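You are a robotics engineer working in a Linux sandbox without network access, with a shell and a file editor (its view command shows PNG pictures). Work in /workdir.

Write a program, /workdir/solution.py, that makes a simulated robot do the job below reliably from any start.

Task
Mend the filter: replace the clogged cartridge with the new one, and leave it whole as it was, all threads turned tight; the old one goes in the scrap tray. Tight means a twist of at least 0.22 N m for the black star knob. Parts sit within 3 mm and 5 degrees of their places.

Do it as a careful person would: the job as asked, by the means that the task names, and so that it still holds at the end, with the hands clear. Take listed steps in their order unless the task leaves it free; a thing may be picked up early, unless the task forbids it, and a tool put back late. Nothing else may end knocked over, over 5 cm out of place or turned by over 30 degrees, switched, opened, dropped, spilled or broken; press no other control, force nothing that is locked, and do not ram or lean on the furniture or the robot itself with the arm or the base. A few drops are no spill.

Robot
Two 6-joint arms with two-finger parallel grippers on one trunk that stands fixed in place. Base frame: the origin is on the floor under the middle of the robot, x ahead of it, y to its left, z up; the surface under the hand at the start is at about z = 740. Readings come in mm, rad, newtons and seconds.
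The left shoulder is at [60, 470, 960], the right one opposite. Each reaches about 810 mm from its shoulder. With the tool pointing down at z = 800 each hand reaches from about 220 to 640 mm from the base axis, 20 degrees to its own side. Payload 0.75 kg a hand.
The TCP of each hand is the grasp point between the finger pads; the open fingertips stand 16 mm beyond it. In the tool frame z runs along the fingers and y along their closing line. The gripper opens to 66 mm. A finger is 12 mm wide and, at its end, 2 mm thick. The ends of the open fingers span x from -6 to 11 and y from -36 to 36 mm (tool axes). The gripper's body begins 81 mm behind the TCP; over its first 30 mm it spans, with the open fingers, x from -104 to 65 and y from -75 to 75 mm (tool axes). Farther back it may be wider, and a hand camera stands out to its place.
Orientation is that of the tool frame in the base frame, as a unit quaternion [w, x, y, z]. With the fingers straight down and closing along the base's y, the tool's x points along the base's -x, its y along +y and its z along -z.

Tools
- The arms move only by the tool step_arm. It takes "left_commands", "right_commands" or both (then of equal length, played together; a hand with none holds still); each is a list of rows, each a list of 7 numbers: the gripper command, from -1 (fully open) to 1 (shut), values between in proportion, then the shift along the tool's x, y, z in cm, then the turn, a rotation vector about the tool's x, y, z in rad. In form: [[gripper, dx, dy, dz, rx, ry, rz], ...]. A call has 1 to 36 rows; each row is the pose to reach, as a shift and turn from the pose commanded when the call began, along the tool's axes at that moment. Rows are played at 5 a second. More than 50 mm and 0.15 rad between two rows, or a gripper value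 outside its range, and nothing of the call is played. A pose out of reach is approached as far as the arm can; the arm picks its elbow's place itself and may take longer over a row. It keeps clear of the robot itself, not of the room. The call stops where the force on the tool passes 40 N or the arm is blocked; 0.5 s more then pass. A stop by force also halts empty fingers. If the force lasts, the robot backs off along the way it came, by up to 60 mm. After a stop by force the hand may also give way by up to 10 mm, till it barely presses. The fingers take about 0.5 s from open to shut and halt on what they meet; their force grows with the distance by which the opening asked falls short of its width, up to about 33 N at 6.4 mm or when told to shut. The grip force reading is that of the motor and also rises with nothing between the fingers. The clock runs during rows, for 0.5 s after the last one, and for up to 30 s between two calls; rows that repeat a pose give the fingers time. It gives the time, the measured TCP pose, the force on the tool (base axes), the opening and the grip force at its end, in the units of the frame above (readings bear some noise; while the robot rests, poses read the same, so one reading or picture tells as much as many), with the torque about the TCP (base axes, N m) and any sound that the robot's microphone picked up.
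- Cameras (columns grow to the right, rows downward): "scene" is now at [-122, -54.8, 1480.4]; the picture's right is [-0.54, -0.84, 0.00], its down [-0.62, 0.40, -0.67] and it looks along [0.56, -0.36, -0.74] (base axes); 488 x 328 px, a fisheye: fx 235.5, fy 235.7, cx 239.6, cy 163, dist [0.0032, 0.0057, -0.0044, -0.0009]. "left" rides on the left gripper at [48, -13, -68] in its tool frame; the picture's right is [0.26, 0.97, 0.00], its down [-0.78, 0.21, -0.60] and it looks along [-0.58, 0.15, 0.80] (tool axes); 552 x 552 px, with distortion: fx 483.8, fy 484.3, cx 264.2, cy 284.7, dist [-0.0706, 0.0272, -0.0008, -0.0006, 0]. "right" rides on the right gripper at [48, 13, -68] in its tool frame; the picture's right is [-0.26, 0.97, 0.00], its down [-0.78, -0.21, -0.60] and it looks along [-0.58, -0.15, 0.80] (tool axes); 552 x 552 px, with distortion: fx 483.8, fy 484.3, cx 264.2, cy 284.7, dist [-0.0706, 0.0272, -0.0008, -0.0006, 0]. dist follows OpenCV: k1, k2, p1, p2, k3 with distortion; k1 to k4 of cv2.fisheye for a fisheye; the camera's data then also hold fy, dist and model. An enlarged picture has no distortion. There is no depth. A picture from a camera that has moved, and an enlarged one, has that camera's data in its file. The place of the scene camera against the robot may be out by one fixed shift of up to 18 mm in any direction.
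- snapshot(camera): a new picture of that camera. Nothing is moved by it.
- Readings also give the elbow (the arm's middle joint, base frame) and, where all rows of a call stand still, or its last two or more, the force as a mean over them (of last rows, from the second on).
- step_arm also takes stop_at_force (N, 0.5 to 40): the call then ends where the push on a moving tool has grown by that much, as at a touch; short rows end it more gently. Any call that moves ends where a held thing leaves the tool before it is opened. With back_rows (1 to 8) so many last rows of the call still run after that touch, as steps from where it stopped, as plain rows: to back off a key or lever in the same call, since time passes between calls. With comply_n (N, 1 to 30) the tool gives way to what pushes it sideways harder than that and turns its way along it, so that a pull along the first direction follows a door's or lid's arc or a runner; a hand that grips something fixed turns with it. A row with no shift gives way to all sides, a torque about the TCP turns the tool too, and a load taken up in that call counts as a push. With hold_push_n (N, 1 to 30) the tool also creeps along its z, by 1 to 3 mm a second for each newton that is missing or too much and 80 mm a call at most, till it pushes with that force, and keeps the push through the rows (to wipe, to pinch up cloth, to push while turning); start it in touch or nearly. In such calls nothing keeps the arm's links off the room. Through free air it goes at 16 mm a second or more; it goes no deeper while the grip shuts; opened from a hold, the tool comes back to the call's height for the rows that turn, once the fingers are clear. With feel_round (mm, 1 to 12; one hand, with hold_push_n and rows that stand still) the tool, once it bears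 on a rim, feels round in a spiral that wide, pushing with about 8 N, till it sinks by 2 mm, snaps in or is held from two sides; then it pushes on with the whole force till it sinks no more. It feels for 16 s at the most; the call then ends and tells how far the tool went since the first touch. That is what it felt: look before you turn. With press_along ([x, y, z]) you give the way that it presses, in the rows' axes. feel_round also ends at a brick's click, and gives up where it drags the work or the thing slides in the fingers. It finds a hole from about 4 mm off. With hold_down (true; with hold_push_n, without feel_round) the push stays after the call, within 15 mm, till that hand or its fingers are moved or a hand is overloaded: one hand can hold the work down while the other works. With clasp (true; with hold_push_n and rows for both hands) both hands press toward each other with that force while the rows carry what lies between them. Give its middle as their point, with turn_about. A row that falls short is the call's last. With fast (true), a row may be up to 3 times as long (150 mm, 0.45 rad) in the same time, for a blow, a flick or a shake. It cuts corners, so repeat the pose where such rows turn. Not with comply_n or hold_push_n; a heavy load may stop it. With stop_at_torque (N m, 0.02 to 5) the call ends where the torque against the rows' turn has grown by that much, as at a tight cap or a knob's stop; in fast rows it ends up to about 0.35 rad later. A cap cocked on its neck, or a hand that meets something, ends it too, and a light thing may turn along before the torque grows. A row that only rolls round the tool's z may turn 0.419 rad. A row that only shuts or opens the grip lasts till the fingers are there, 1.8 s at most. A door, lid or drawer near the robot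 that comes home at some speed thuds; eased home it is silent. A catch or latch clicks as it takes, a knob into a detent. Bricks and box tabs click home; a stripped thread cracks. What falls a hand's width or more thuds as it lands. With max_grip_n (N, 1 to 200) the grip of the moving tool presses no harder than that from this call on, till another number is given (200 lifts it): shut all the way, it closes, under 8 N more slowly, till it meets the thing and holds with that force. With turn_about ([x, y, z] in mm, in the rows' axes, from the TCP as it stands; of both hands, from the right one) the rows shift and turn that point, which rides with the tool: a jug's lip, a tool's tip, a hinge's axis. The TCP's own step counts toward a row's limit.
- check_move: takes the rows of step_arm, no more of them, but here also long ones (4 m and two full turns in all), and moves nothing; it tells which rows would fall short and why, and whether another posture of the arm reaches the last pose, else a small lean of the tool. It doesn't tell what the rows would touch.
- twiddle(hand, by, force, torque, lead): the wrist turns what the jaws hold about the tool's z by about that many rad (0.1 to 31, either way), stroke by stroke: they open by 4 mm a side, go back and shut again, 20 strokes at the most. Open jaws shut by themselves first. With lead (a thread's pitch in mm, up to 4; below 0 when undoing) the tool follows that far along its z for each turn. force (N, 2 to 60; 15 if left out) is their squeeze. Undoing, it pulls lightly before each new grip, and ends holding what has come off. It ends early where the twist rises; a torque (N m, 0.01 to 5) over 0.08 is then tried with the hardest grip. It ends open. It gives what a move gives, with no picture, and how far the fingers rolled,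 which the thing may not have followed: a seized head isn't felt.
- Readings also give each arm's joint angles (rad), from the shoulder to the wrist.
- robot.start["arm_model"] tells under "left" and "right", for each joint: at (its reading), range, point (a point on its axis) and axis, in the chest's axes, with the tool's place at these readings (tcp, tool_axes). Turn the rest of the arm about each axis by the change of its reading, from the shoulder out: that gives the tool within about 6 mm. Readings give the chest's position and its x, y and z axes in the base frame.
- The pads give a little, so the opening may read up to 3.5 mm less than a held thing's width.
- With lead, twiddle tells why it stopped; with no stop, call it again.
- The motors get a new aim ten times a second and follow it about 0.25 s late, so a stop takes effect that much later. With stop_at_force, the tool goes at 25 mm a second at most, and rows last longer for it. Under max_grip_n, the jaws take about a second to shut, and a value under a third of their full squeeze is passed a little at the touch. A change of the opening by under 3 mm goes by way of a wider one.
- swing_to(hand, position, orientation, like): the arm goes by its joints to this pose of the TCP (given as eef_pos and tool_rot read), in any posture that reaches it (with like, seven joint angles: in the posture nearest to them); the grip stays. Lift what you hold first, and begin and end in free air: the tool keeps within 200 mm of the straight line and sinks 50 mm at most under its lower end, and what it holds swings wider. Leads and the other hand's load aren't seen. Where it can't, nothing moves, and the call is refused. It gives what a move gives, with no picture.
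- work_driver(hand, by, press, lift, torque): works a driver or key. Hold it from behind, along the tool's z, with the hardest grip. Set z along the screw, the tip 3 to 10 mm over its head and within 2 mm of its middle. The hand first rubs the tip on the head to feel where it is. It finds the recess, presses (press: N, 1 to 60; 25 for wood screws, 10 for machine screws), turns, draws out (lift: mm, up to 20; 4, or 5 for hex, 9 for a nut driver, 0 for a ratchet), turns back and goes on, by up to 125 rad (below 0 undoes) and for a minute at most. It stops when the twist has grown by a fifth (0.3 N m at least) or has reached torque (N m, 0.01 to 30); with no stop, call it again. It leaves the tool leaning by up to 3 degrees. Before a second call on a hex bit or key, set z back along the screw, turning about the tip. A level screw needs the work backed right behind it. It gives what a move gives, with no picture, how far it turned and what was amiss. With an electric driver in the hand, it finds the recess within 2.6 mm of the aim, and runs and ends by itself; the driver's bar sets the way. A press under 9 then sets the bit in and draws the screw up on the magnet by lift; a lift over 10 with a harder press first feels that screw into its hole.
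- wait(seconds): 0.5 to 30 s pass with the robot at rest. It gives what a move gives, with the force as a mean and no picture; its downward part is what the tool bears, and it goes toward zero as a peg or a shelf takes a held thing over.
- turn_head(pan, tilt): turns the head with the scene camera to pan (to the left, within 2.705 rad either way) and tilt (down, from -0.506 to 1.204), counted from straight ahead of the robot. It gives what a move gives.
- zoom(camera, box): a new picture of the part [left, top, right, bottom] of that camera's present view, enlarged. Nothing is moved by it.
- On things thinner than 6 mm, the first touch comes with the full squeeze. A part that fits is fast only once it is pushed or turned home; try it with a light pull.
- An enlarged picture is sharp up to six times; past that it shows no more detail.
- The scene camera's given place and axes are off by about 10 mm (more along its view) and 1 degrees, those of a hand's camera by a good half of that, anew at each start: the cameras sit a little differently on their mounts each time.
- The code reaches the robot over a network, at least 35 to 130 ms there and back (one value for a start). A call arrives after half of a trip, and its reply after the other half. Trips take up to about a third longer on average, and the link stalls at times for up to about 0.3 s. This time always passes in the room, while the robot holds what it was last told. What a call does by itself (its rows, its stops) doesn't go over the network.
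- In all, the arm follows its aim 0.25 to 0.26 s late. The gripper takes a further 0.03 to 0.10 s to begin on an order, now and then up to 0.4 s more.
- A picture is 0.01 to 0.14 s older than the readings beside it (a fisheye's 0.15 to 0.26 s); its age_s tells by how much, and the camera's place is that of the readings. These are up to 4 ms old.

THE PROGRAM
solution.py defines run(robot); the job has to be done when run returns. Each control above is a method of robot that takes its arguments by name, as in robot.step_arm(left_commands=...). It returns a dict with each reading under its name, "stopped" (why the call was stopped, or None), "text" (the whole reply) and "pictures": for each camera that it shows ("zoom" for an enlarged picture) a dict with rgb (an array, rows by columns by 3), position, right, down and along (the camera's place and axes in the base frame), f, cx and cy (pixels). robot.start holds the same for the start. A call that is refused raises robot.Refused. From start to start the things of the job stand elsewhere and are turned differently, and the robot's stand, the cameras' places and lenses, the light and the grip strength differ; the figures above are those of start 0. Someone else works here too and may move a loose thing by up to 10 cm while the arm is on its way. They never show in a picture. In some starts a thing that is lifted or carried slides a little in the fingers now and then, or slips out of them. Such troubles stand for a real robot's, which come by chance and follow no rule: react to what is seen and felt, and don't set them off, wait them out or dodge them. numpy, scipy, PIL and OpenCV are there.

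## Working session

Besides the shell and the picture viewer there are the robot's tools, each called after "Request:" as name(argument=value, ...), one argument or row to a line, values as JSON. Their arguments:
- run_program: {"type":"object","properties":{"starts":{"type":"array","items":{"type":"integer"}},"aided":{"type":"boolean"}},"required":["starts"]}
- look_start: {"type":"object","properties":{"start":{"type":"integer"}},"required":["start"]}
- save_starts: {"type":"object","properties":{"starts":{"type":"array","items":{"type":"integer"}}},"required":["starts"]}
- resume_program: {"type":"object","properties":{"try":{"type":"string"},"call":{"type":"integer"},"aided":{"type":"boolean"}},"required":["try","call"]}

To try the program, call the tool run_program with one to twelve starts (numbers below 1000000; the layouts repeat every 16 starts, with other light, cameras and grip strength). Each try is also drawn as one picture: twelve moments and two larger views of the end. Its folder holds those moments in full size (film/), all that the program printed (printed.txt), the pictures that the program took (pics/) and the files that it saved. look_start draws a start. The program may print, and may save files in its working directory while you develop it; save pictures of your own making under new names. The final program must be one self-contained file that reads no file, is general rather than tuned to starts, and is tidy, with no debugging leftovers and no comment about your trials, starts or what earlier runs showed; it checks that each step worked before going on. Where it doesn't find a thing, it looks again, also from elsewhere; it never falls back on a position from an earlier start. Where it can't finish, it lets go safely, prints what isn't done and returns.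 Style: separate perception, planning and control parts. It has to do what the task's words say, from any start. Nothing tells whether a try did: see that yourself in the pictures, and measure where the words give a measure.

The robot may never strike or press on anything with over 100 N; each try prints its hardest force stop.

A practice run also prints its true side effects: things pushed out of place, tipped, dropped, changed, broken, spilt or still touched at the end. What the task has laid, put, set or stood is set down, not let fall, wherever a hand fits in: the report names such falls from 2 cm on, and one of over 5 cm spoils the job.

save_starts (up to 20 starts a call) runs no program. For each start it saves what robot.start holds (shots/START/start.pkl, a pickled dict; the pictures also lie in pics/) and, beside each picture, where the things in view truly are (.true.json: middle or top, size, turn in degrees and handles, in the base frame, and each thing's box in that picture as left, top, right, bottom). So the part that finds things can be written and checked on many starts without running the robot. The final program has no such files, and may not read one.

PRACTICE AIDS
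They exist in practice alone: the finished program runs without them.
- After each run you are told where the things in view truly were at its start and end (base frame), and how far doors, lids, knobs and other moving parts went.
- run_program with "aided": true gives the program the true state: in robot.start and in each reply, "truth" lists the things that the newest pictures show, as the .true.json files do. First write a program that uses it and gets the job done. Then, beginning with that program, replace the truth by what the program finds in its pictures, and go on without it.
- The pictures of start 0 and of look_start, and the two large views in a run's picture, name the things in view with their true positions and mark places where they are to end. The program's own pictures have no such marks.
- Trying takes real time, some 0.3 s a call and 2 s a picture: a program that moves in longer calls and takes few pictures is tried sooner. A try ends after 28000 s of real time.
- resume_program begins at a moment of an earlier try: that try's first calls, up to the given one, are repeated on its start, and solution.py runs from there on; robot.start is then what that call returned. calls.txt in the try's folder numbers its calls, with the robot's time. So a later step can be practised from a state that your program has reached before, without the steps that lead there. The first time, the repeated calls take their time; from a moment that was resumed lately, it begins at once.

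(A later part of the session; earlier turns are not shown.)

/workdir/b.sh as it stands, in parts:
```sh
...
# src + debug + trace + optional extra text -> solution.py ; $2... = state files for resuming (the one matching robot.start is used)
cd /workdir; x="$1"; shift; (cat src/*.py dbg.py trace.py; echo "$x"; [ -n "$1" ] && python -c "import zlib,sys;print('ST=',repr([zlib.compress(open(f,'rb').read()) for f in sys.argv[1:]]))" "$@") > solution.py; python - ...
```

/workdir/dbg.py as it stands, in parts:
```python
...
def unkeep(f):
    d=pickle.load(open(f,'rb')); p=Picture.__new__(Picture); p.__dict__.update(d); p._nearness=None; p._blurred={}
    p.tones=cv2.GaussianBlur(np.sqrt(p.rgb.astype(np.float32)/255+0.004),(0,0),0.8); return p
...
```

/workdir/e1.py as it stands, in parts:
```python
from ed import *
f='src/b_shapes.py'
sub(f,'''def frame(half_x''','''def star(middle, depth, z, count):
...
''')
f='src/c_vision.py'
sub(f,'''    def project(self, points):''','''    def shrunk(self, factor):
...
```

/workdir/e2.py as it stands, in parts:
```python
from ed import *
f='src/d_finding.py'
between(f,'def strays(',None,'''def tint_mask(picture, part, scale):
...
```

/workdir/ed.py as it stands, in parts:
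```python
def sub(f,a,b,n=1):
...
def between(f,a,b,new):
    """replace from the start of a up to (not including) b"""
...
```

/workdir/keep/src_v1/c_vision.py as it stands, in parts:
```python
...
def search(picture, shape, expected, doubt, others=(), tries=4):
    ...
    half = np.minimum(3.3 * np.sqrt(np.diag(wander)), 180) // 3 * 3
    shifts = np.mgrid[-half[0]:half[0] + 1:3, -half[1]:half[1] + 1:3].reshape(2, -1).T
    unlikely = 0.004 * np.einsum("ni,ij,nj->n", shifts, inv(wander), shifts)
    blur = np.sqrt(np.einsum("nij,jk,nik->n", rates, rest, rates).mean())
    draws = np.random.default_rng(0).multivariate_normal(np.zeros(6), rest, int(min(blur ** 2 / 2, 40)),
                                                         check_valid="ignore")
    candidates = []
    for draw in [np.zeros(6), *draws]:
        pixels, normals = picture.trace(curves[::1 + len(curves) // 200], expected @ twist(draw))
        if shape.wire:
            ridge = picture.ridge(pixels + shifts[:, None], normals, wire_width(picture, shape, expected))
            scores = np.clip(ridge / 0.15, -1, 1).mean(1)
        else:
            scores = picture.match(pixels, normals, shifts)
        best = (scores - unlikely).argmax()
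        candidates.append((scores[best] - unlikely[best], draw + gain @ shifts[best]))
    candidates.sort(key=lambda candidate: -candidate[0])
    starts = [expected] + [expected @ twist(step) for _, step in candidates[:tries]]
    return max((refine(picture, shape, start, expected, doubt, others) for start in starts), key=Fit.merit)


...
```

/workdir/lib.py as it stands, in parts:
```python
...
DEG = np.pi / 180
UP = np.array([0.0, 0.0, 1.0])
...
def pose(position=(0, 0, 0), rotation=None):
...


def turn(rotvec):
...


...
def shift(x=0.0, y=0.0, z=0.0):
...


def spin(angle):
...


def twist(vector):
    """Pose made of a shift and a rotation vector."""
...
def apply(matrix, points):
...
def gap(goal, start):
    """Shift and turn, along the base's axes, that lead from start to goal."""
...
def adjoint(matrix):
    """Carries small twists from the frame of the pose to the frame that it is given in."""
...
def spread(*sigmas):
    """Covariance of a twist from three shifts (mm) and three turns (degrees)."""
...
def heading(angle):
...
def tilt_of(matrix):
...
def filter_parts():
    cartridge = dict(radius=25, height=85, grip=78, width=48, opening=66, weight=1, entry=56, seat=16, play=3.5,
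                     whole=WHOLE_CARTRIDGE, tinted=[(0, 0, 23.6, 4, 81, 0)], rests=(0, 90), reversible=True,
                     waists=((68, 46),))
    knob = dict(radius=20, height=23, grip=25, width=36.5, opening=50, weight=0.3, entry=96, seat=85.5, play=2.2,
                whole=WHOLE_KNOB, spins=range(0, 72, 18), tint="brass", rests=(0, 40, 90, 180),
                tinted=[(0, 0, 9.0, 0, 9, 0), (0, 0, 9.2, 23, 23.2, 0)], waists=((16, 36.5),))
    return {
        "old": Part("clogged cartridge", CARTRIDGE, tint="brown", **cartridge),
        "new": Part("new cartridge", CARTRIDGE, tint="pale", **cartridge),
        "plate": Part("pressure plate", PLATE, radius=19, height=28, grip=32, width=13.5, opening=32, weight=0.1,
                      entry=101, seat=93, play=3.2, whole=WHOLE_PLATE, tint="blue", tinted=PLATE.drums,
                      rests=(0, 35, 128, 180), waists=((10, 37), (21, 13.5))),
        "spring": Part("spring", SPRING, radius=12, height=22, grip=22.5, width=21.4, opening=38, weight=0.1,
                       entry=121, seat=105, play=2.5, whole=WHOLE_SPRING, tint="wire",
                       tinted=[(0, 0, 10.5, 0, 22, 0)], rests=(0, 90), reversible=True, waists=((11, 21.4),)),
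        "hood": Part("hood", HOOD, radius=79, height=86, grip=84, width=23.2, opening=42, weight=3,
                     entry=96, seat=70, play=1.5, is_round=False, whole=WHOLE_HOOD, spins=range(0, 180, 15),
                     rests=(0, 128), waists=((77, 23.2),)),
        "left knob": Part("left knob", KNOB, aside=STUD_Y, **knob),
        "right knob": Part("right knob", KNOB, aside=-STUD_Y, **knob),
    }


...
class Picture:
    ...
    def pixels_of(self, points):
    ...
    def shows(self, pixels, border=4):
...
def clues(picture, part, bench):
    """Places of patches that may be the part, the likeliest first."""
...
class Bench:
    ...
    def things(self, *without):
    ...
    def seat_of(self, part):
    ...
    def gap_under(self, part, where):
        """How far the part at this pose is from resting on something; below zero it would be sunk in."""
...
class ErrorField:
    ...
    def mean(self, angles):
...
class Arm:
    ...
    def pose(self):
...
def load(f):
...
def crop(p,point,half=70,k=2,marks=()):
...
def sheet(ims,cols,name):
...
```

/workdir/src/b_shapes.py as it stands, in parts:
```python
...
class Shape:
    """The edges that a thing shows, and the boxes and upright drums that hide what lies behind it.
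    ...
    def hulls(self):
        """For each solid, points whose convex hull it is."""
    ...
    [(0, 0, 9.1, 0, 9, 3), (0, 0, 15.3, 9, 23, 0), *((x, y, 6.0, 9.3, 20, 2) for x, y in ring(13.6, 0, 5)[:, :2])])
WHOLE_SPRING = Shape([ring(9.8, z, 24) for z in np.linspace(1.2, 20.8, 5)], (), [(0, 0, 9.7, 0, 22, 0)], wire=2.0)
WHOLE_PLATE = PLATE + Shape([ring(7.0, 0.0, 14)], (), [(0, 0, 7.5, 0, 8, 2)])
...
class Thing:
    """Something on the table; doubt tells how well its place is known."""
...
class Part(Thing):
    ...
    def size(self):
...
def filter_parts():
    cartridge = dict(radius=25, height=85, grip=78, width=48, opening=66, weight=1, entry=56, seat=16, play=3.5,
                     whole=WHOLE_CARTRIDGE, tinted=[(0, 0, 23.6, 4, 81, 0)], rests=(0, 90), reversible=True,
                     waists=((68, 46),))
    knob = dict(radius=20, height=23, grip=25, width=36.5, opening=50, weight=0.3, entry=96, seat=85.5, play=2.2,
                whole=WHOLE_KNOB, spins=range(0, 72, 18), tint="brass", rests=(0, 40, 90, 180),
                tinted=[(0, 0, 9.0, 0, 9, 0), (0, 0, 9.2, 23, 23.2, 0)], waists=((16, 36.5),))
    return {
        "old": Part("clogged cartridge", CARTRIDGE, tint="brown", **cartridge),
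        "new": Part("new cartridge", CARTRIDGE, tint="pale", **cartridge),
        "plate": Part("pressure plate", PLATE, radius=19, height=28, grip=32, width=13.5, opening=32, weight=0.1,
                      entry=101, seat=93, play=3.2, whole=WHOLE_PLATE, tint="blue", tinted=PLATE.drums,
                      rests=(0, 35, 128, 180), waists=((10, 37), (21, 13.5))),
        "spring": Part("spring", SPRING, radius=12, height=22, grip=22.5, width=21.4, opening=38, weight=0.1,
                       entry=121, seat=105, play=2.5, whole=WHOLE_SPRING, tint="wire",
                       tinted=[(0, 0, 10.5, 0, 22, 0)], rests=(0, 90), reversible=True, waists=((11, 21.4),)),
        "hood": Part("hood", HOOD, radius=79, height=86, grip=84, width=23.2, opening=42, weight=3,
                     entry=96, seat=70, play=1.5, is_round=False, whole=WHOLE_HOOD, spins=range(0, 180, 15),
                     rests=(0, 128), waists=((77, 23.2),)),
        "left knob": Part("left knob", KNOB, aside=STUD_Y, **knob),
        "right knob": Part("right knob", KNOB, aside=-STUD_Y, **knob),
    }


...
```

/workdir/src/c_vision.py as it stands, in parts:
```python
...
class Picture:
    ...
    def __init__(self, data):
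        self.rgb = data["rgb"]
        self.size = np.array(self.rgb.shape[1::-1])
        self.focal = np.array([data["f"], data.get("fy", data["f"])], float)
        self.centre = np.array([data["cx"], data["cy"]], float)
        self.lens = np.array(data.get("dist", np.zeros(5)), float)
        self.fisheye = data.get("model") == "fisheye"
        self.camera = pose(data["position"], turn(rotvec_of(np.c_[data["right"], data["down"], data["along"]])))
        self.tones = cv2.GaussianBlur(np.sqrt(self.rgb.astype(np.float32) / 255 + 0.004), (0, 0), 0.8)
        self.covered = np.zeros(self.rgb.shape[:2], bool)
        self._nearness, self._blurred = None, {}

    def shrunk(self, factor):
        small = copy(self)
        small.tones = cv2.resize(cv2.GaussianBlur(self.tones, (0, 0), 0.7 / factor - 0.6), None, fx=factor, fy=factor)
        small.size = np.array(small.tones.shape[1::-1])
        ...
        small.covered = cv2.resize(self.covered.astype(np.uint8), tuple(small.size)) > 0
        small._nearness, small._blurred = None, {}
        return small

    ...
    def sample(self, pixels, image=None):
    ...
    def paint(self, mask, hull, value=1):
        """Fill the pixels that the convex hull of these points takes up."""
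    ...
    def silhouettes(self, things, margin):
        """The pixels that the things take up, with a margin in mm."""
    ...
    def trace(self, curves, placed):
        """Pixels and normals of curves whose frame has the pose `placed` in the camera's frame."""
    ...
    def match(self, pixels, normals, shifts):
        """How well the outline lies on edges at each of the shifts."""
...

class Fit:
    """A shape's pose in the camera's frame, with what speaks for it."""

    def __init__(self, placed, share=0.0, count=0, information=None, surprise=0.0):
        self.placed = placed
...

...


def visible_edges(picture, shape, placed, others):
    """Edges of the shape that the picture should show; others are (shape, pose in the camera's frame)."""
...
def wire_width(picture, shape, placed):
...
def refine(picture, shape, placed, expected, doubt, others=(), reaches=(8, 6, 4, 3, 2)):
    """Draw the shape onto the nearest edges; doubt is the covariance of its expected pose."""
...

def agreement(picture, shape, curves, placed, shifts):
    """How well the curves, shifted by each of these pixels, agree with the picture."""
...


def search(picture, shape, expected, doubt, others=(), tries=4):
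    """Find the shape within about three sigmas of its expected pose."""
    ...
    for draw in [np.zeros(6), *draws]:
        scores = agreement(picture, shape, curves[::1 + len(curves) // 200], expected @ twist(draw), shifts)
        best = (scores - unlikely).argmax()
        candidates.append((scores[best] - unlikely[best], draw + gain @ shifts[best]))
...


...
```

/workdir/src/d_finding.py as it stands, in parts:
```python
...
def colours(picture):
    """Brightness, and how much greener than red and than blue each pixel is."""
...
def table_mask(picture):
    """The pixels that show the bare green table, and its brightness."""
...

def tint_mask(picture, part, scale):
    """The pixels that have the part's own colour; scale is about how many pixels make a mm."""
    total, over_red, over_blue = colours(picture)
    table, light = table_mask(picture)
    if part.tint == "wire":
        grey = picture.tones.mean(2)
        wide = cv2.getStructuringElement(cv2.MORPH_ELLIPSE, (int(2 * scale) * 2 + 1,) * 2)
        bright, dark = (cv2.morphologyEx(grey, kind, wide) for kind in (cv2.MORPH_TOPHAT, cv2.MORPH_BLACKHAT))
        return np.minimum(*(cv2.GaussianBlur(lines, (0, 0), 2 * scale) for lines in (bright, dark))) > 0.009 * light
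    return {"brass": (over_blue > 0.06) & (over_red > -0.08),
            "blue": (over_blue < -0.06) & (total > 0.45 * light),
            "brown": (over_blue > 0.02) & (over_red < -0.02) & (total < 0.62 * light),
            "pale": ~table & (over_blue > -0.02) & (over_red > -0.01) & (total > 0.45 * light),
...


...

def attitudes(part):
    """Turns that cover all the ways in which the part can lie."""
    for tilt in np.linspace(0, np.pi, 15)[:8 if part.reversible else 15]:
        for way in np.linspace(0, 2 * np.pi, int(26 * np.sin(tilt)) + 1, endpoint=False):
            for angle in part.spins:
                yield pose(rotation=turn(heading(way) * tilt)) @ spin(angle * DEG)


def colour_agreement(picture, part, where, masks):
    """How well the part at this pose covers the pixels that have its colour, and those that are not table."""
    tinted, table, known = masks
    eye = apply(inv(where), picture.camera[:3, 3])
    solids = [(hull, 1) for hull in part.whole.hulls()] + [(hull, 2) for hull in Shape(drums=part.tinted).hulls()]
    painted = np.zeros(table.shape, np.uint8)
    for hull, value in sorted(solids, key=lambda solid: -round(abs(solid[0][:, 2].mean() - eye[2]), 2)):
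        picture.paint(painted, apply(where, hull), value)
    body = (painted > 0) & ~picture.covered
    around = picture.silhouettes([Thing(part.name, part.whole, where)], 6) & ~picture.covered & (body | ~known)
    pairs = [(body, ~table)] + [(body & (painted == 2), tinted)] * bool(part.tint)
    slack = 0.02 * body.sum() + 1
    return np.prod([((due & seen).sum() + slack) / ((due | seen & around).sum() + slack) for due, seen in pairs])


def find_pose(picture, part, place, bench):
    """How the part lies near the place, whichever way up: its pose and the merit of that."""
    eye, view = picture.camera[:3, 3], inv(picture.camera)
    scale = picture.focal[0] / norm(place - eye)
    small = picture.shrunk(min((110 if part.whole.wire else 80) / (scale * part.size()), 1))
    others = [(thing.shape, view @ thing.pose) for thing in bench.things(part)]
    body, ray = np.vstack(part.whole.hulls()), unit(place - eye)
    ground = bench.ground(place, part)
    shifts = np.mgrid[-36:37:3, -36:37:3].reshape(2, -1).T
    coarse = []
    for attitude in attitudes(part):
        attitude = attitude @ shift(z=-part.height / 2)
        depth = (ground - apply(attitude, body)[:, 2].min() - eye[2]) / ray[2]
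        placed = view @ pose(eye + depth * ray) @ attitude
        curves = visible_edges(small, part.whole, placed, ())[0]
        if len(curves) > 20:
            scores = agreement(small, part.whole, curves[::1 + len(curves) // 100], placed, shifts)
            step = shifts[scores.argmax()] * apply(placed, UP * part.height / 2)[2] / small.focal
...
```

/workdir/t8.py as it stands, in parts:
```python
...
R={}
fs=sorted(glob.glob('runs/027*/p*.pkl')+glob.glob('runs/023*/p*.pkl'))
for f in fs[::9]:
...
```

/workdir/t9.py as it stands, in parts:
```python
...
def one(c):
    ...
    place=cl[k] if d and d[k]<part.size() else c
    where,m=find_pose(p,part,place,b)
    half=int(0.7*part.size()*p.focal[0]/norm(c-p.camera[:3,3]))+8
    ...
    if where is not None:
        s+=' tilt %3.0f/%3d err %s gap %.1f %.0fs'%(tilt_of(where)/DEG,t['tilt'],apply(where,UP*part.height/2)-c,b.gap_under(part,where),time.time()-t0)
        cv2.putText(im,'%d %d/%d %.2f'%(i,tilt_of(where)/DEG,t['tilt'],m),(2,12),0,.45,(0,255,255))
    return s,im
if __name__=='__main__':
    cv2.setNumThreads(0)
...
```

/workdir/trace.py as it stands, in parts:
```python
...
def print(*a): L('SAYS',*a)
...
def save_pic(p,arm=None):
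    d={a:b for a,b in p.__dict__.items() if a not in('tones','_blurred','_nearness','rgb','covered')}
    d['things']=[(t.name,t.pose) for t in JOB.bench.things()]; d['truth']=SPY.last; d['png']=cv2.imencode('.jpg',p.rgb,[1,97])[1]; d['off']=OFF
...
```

View /workdir/tmp/a.png

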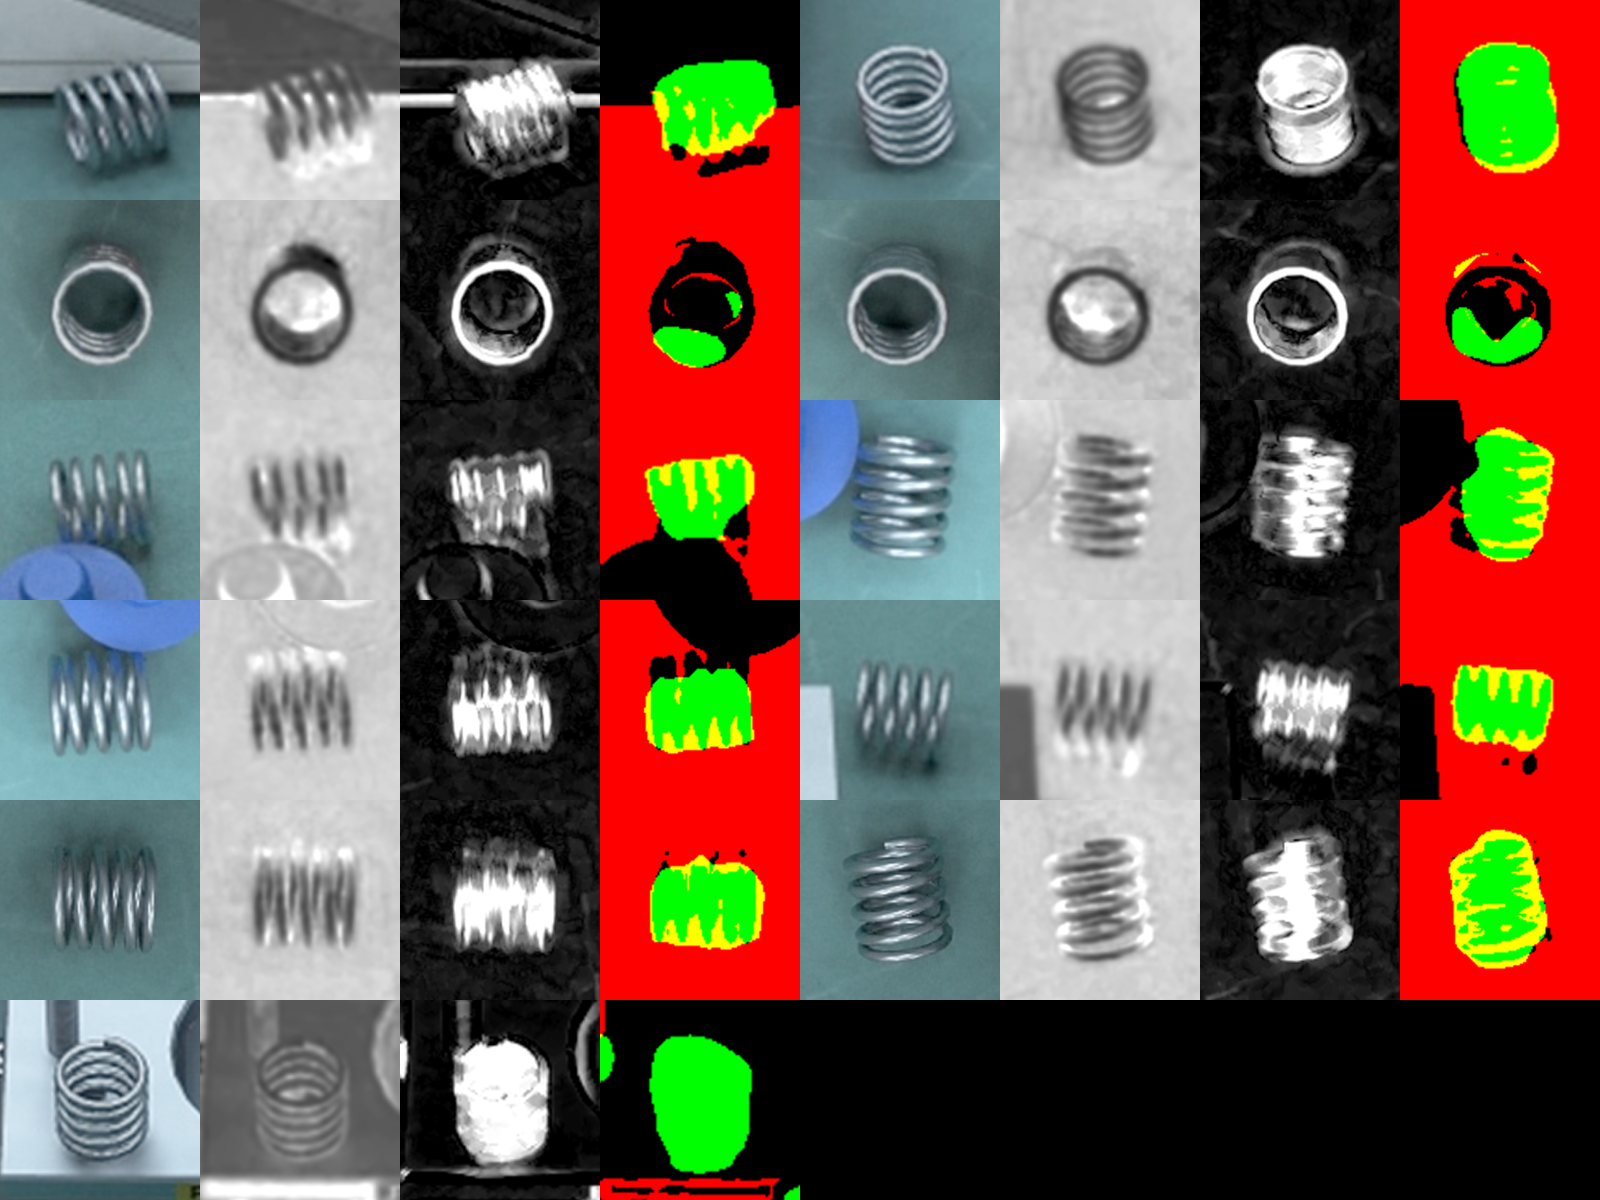

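```bash
cd /workdir && export OMP_NUM_THREADS=1 OPENBLAS_NUM_THREADS=1; cat > e3.py <<'E'
from ed import *
f='src/d_finding.py'
between(f,'def tint_mask(','    return {"brass"','''def tint_mask(picture, part, scale):
    """The pixels that have the part's own colour; scale is about how many pixels make a mm."""
    total, over_red, over_blue = colours(picture)
    table, light = table_mask(picture)
    if part.tint == "coils":
        disc = cv2.getStructuringElement(cv2.MORPH_ELLIPSE, (int(2 * scale) * 2 + 1,) * 2)
        high, low = (cv2.morphologyEx(total, kind, disc) for kind in (cv2.MORPH_CLOSE, cv2.MORPH_OPEN))
        busy = cv2.dilate((high - low > 0.055 * light).astype(np.uint8), np.ones((3, 3), np.uint8))
        cv2.drawContours(busy, [hole for hole in cv2.findContours(busy, cv2.RETR_LIST, cv2.CHAIN_APPROX_NONE)[0]
                                if cv2.contourArea(hole) < (20 * scale) ** 2], -1, 1, cv2.FILLED)
        return cv2.erode(cv2.morphologyEx(busy, cv2.MORPH_OPEN, disc, iterations=2), np.ones((3, 3), np.uint8)) > 0
''')
between(f,'def attitudes(',None,'''def attitudes(part):
    """Turns about the part's middle that cover the ways in which it can lie."""
    tilts = np.array(part.rests) * DEG if part.whole.wire else np.linspace(0, np.pi, 15)[:8 if part.reversible else 15]
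    for tilt in tilts:
        for way in np.linspace(0, 2 * np.pi, int(26 * np.sin(tilt)) + 1, endpoint=False):
            for angle in part.spins:
                yield pose(rotation=turn(heading(way) * tilt)) @ spin(angle * DEG) @ shift(z=-part.height / 2)


class Scrutiny:
    """Tells how a part lies near a place in a picture, whichever way up it is."""

    def __init__(self, picture, part, place, bench):
        self.picture, self.part, self.place, self.bench = picture, part, place, bench
        self.view = inv(picture.camera)
        scale = picture.focal[0] / norm(place - picture.camera[:3, 3])
        self.small = picture.shrunk(min(80 / (scale * part.size()), 1))
        self.others = [(thing.shape, self.view @ thing.pose) for thing in bench.things(part)]
        self.tinted, self.table = tint_mask(picture, part, scale), table_mask(picture)[0]
        self.known = picture.silhouettes(bench.things(part), 3)

    def coarse(self, placed, reach):
        """The best shift of the outline within so many pixels of the small picture: its score and the new pose."""
        small, shape = self.small, self.part.whole
        curves = visible_edges(small, shape, placed, ())[0]
        if len(curves) < 20:
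            return 0.0, placed
        shifts = np.mgrid[-12:13, -12:13].reshape(2, -1).T * reach / 12
        pixels, normals = small.trace(curves[::1 + len(curves) // 100], placed)
        scores = (small.stripes if shape.wire else small.match)(pixels, normals, shifts)
        step = shifts[scores.argmax()] * apply(placed, UP * self.part.height / 2)[2] / small.focal
        return scores.max() * min(len(curves) / 80, 1) ** 0.3, shift(*step) @ placed

    def colour_agreement(self, where):
        """How well the part at this pose covers the pixels that have its colour, and those that are not table."""
        picture, part = self.picture, self.part
        level = apply(inv(where), picture.camera[:3, 3])[2]
        solids = [(hull, 1) for hull in part.whole.hulls()] + [(hull, 2) for hull in Shape(drums=part.tinted).hulls()]
        painted = np.zeros(self.table.shape, np.uint8)
        for hull, value in sorted(solids, key=lambda solid: -round(abs(solid[0][:, 2].mean() - level), 2)):
            picture.paint(painted, apply(where, hull), value)
        painted[picture.covered] = 0
        around = picture.silhouettes([Thing(part.name, part.whole, where)], 6) & ~picture.covered & ~self.known
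        pairs = [(painted > 0, ~self.table)] * (not part.whole.wire) + [(painted == 2, self.tinted)] * bool(part.tint)
        slack = 0.05 * np.count_nonzero(painted) + 1
        return np.prod([((due & seen).sum() + slack) / ((due | seen & around).sum() + slack) for due, seen in pairs])

    def rate(self, where, sigma):
        """Fit the part to within about sigma (mm) of a pose; gives the merit and the new pose."""
        part, placed = self.part, self.view @ where
        if part.whole.wire:
            merit, placed = self.coarse(placed, 3 * sigma)
        else:
            to_middle = adjoint(shift(z=part.height / 2))
            doubt = to_middle @ spread(*[sigma] * 3, *[2 * sigma] * 3) @ to_middle.T
            start = refine(self.small, part.whole, placed, placed, doubt, self.others, (4, 3, 2)).placed
            fit = refine(self.picture, part.whole, start, placed, doubt, self.others, (5, 3, 2, 2))
            merit, placed = fit.share * min(fit.count / 80, 1) - 0.004 * fit.surprise, fit.placed
        where = self.picture.camera @ placed
        afloat = max(abs(self.bench.gap_under(part, where)) - 5, 0)
        return merit * self.colour_agreement(where) ** 0.7 / (1 + (afloat / 10) ** 2), where

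    def candidates(self):
        """A few (merit, pose) that differ from each other, the best first."""
        part, eye = self.part, self.picture.camera[:3, 3]
        body, ray, ground = np.vstack(part.whole.hulls()), self.place - eye, self.bench.ground(self.place, part)
        coarse = []
        for attitude in attitudes(part):
            middle = eye + ray * (ground - apply(attitude, body)[:, 2].min() - eye[2]) / ray[2]
            coarse.append(self.coarse(self.view @ pose(middle) @ attitude, 36))
        starts = [self.picture.camera @ placed for _, placed in best_first(coarse)[:30]]
        if norm((self.bench.seat_of(part)[:3, 3] - self.place)[:2]) < part.size():
            starts += [self.bench.seat_of(part) @ spin(angle * DEG) for angle in part.spins]
        kept = []
        for merit, where in best_first(self.rate(start, 4) for start in starts):
            if all(where[:3, 2] @ other[:3, 2] < 0.95 or norm(gap(where, other)[:3]) > 8 for _, other in kept):
                kept.append((merit, where))
        return kept[:4]


def best_first(rated):
    return sorted(rated, key=lambda entry: -entry[0])


def agree_on(scrutinies, candidates):
    """The candidate that all pictures bear out best: its mean merit, and its pose as the last picture has it."""
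    ratings = [[scrutiny.rate(where, 2) for scrutiny in scrutinies] for _, where in candidates]
    return best_first((np.mean([merit for merit, _ in rating]), rating[-1][1]) for rating in ratings)[0]
''')
f='src/c_vision.py'
between(f,'def agreement(','def search(','')
sub(f,'''        scores = agreement(picture, shape, curves[::1 + len(curves) // 200], expected @ twist(draw), shifts)
''','''        pixels, normals = picture.trace(curves[::1 + len(curves) // 200], expected @ twist(draw))
        if shape.wire:
            ridge = picture.ridge(pixels + shifts[:, None], normals, wire_width(picture, shape, expected))
            scores = np.clip(ridge / 0.15, -1, 1).mean(1)
        else:
            scores = picture.match(pixels, normals, shifts)
''')
sub(f,'''

class Fit:''','''
    def stripes(self, pixels, normals, shifts):
        """How well the outline runs along stripes at each of the shifts."""
        if self._grain is None:
            dx, dy = (cv2.Sobel(self.tones.mean(2), cv2.CV_32F, *order) for order in ((1, 0), (0, 1)))
            grain = cv2.GaussianBlur(np.dstack([dx * dx - dy * dy, 2 * dx * dy, dx * dx + dy * dy]), (0, 0), 2.0)
            self._grain = grain[..., :2] / (grain[..., 2:] + 0.006) * ~self.covered[..., None]
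        doubled = np.c_[normals[:, 0] ** 2 - normals[:, 1] ** 2, 2 * normals.prod(1)]
        return (self.sample(pixels + shifts[:, None], self._grain) * doubled).sum(2).mean(1)


class Fit:''')
sub(f,'self._nearness, self._blurred = None, {}','self._nearness, self._grain, self._blurred = None, None, {}')
sub(f,'small._nearness, small._blurred = None, {}','small._nearness, small._grain, small._blurred = None, None, {}')
sub('src/b_shapes.py','tint="wire"','tint="coils"')
sub('src/b_shapes.py','[(0, 0, 9.7, 0, 22, 0)], wire','[(0, 0, 9.7, 1.5, 20.5, 0)], wire')
sub('src/b_shapes.py','tinted=[(0, 0, 10.5, 0, 22, 0)]','tinted=[(0, 0, 11, 0, 22, 0)]')
sub('dbg.py','p._nearness=None;','p._nearness=p._grain=None;',0)
sub('trace.py',"'_blurred','_nearness',","'_blurred','_nearness','_grain',")
sub('t9.py','where,m=find_pose(p,part,place,b)','cs=Scrutiny(p,part,place,b).candidates(); m,where=cs[0]')
sub('t9.py',"time.time()-t0)\n","time.time()-t0)+' | '+' '.join('%.2f@%.0f'%(m,tilt_of(w)/DEG) for m,w in cs[1:])\n")
E
python e3.py; ./lib.sh; time python t9.py spring
```

```text
27 spring     scene clue 0/3   4 | merit 0.34 tilt  90/ 90 err [-1.9 -2.8 -0.8] gap 0.6 0s | 0.33@90 0.31@90 0.24@90
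28 spring     scene clue 0/4   4 | merit 0.69 tilt   0/  0 err [-1.1 -1.6 -1.2] gap 0.3 0s | 0.43@90 0.42@90 0.29@90
28 spring     hand  clue 0/2   5 | merit 0.81 tilt   0/  0 err [ 1.4 -2.7 -1.5] gap 0.0 0s | 0.20@90 0.20@90 0.19@90
28 spring     hand  clue 0/3   5 | merit 0.75 tilt   0/  0 err [ 3.7 -0.3 -1.7] gap -0.2 0s | 0.22@90 0.21@90 0.18@90
29 spring     scene clue 0/3   4 | merit 0.29 tilt  90/ 90 err [ 2.4 -2.5 -1.4] gap -0.0 0s | 0.28@90 0.19@90 0.19@90
29 spring     hand  clue 0/5   3 | merit 0.36 tilt  90/ 90 err [ 1.1  0.7 -1.4] gap 0.0 0s | 0.36@90 0.24@90 0.23@90
29 spring     hand  clue 0/7   4 | merit 0.35 tilt  90/ 90 err [ 1.2 -1.6 -1.1] gap 0.2 0s | 0.35@90 0.22@90 0.19@90
30 spring     scene clue 0/3   3 | merit 0.38 tilt  90/ 90 err [-2.3  2.9 -3.4] gap -2.0 0s | 0.32@90 0.24@90 0.22@90
30 spring     hand  clue 0/5   3 | merit 0.47 tilt  90/ 90 err [ 0.1  1.1 -1.9] gap -0.5 0s | 0.43@90 0.29@90 0.27@90
30 spring     hand  clue 0/6   4 | merit 0.46 tilt  90/ 90 err [ 0.9 -0.5 -1.6] gap -0.2 0s | 0.41@90 0.24@90 0.24@90
31 spring     scene clue 0/12   4 | merit 0.67 tilt   0/180 err [-0.2 -0.2 -1. ] gap 0.7 0s | 0.44@90 0.44@90 0.35@90
real	0m1.682s
user	0m2.649s
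sys	0m0.125s
```

View /workdir/tmp/a.png

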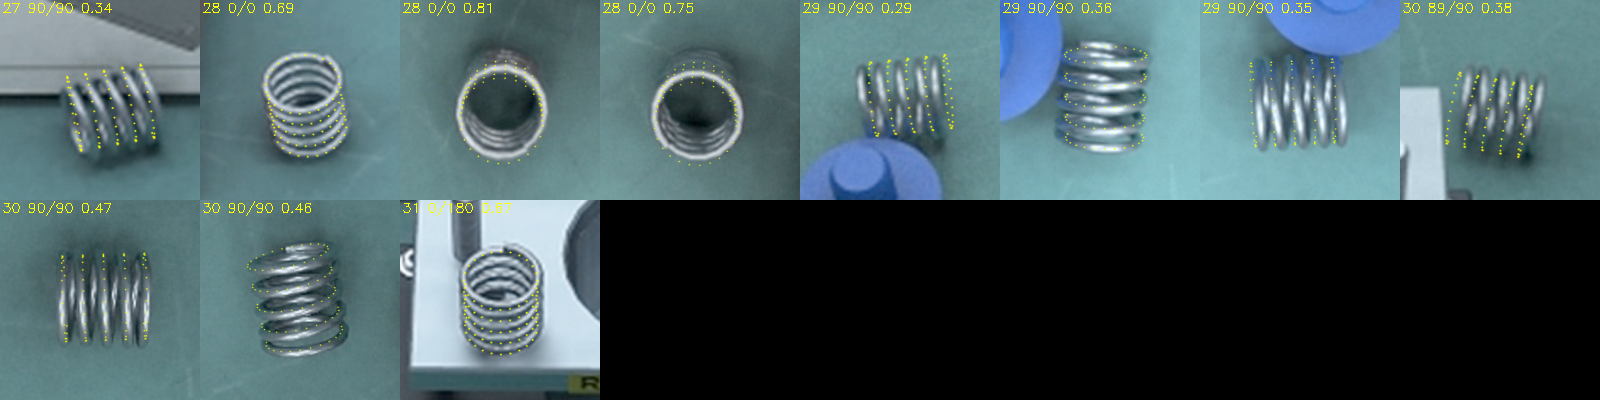

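```bash
cd /workdir && export OMP_NUM_THREADS=1 OPENBLAS_NUM_THREADS=1; cat > t12.py <<'E'
from lib import *
import glob,sys
from multiprocessing import Pool
def one(a):
    f,key=a; p=load(f); b=p.bench
    if not hasattr(p,'mount') or p.held or b.leaflet.pose is None or b.parts['new'].pose is None: return []
    if norm(p.camera[:3,3]-b.housing.pose[:3,3])>420: return []
    part=b.parts[key]; b.parts['twin']=copy(part); part.pose=None; out=[]
    for place in clues(p,part,b)[:3]:
        if norm(place-p.camera[:3,3])>330 or not p.shows(p.pixels_of(place),30): continue
        m,w=Scrutiny(p,part,place,b).candidates()[0]
        c=apply(w,UP*part.height/2); half=int(0.7*part.size()*p.focal[0]/norm(c-p.camera[:3,3]))+8
        im=cv2.resize(crop(p,c,half,2,visible_edges(p,part.whole,inv(p.camera)@w,[])[1]),(180,180),interpolation=cv2.INTER_AREA)
        cv2.putText(im,'%s %.2f'%(key,m),(2,12),0,.45,(0,255,255)); out.append((key,m,im,f))
    return out
if __name__=='__main__':
    cv2.setNumThreads(0); rng=np.random.default_rng(1)
    fs=sorted(glob.glob('runs/027*/p*.pkl')); keys=['left knob','plate','spring','new','old','hood']
    jobs=[(f,k) for k in keys for f in rng.choice(fs,{'spring':150,'hood':40}.get(k,70))]
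    R=sum(Pool().map(one,jobs,1),[]); ims=[]
    for k in keys:
        r=sorted([x for x in R if x[0]==k],key=lambda x:-x[1]); print(k,len(r),np.round([x[1] for x in r[:8]],2).tolist()); ims+=[x[2] for x in r[:8]]+[np.zeros((180,180,3),np.uint8)]*(8-len(r))
    sheet(ims,8,'tmp/a.png')
E
time python t12.py
```

```text
left knob 28 [0.3, 0.27, 0.26, 0.21, 0.2, 0.19, 0.16, 0.15]
plate 11 [0.03, 0.02, 0.02, 0.02, 0.02, 0.01, 0.01, 0.01]
spring 96 [0.77, 0.61, 0.6, 0.58, 0.49, 0.36, 0.35, 0.32]
new 28 [0.62, 0.48, 0.46, 0.45, 0.37, 0.34, 0.27, 0.25]
old 2 [0.19, 0.13]
hood 3 [0.13, 0.13, 0.1]
real	1m3.030s
user	2m1.215s
sys	0m0.534s
```

View /workdir/tmp/a.png

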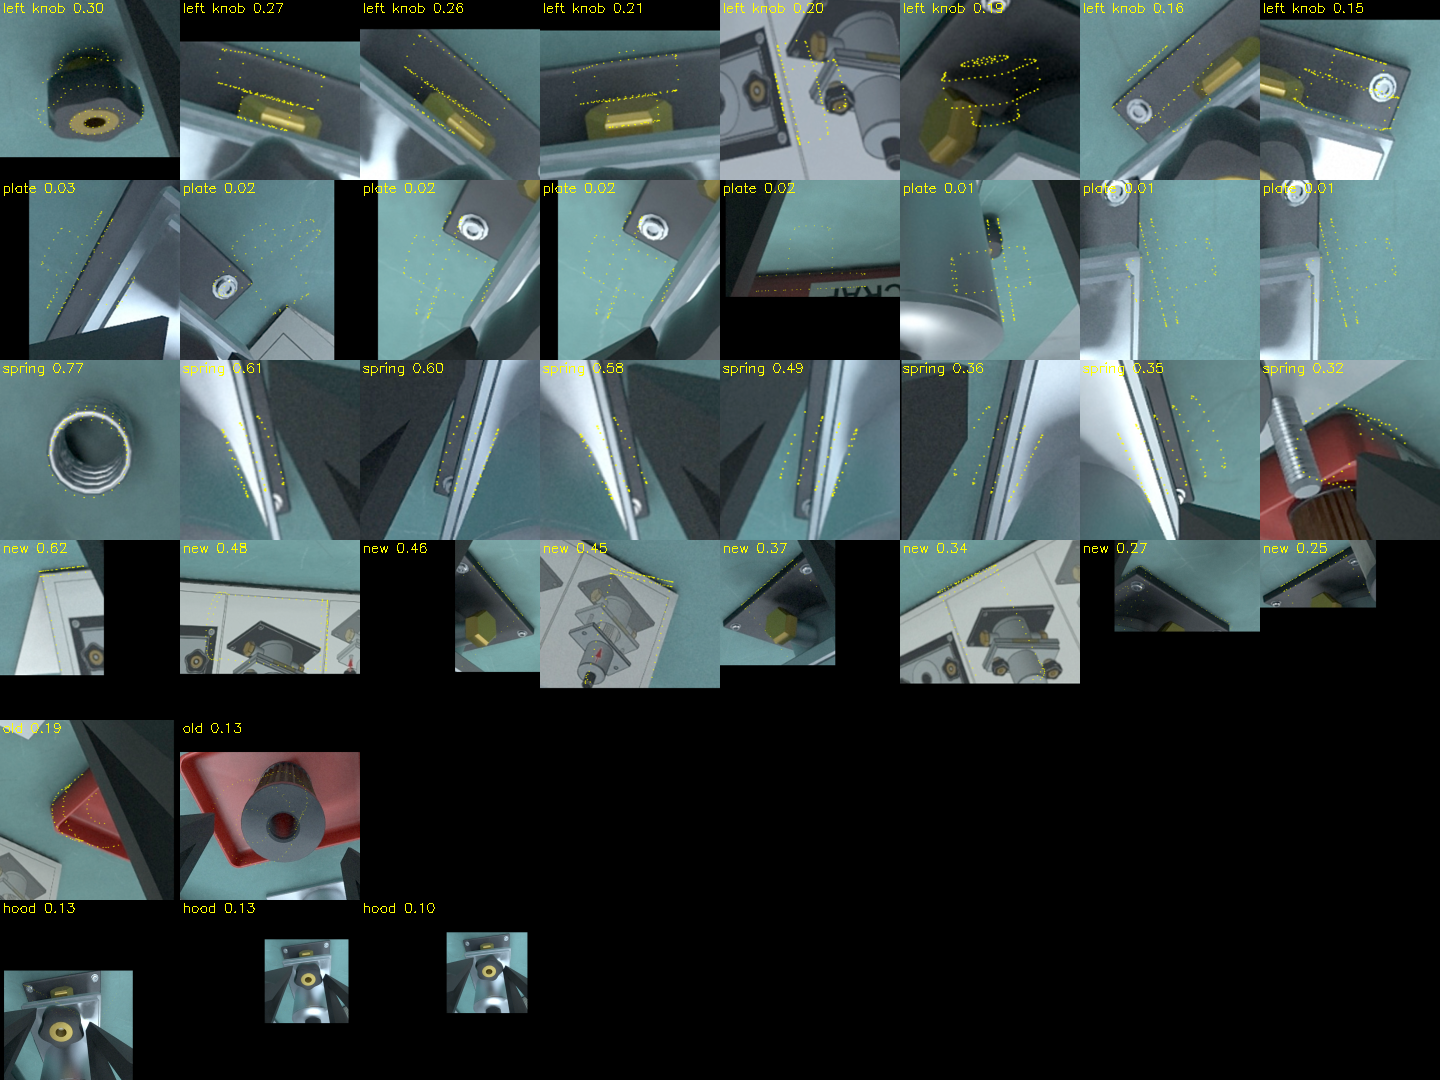

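```bash
cd /workdir && grep -h -B2 -A3 "STOP" runs/027_start8/log.txt runs/027_start15/log.txt | grep -v twist | grep -i -B2 -A3 "left the\|slip\|held" | head -30; grep -l slipped runs/*/log.txt | xargs grep -h "slipped" | head -20
```

```text
  87  226    push -1.0 miss [ 0.7 -0.6 -0.1] F [ 2.9 -2.4 -0.6] err [1.7 2.4 1.9] tilt 1
  88  229   set down left cost 2.1 pitch 0 facing -90 -> [320. 240. 740.] -45
  89  231    STOP stopped in row 8 (left hand): the held thing left the tool; the commanded pose is now the measured one
  89  231    HEARD heard: thud
  89  231 SAYS Looking again: the left knob slipped out of the fingers.
  93  236   found left knob 0.72/36/2 [373.3 158.5 740. ] err [ 5.3  1.8 -8.5] tilt 180
--
 200  549    spot pressure plate 0.00/0/0 0.82/61/0 [ 300.4 -280.6    0.2] hand [ 0.5 -0.1  0.5] err [-4.4 -0.2  0.2] tilt 0
 201  550   grasped 14.5
 203  556    STOP stopped in row 16 (right hand): the held thing left the tool; the commanded pose is now the measured one
 203  556 SAYS Looking again: the pressure plate slipped out of the fingers.
 211  562 FAILED 8 fit the pressure plate Trouble('the pressure plate cannot be found') 0.41/79/0 0.38/79/0
 211  562 TRACE Traceback (most recent call last):
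 133  555 SAYS Looking again: the right knob slipped out of the fingers.
 217  674 SAYS Looking again: the clogged cartridge slipped out of the fingers.
 203  556 SAYS Looking again: the pressure plate slipped out of the fingers.
    raise Lost(part, "slipped out of the fingers")
<run_path>.Lost: the pressure plate slipped out of the fingers
  89  231 SAYS Looking again: the left knob slipped out of the fingers.
```

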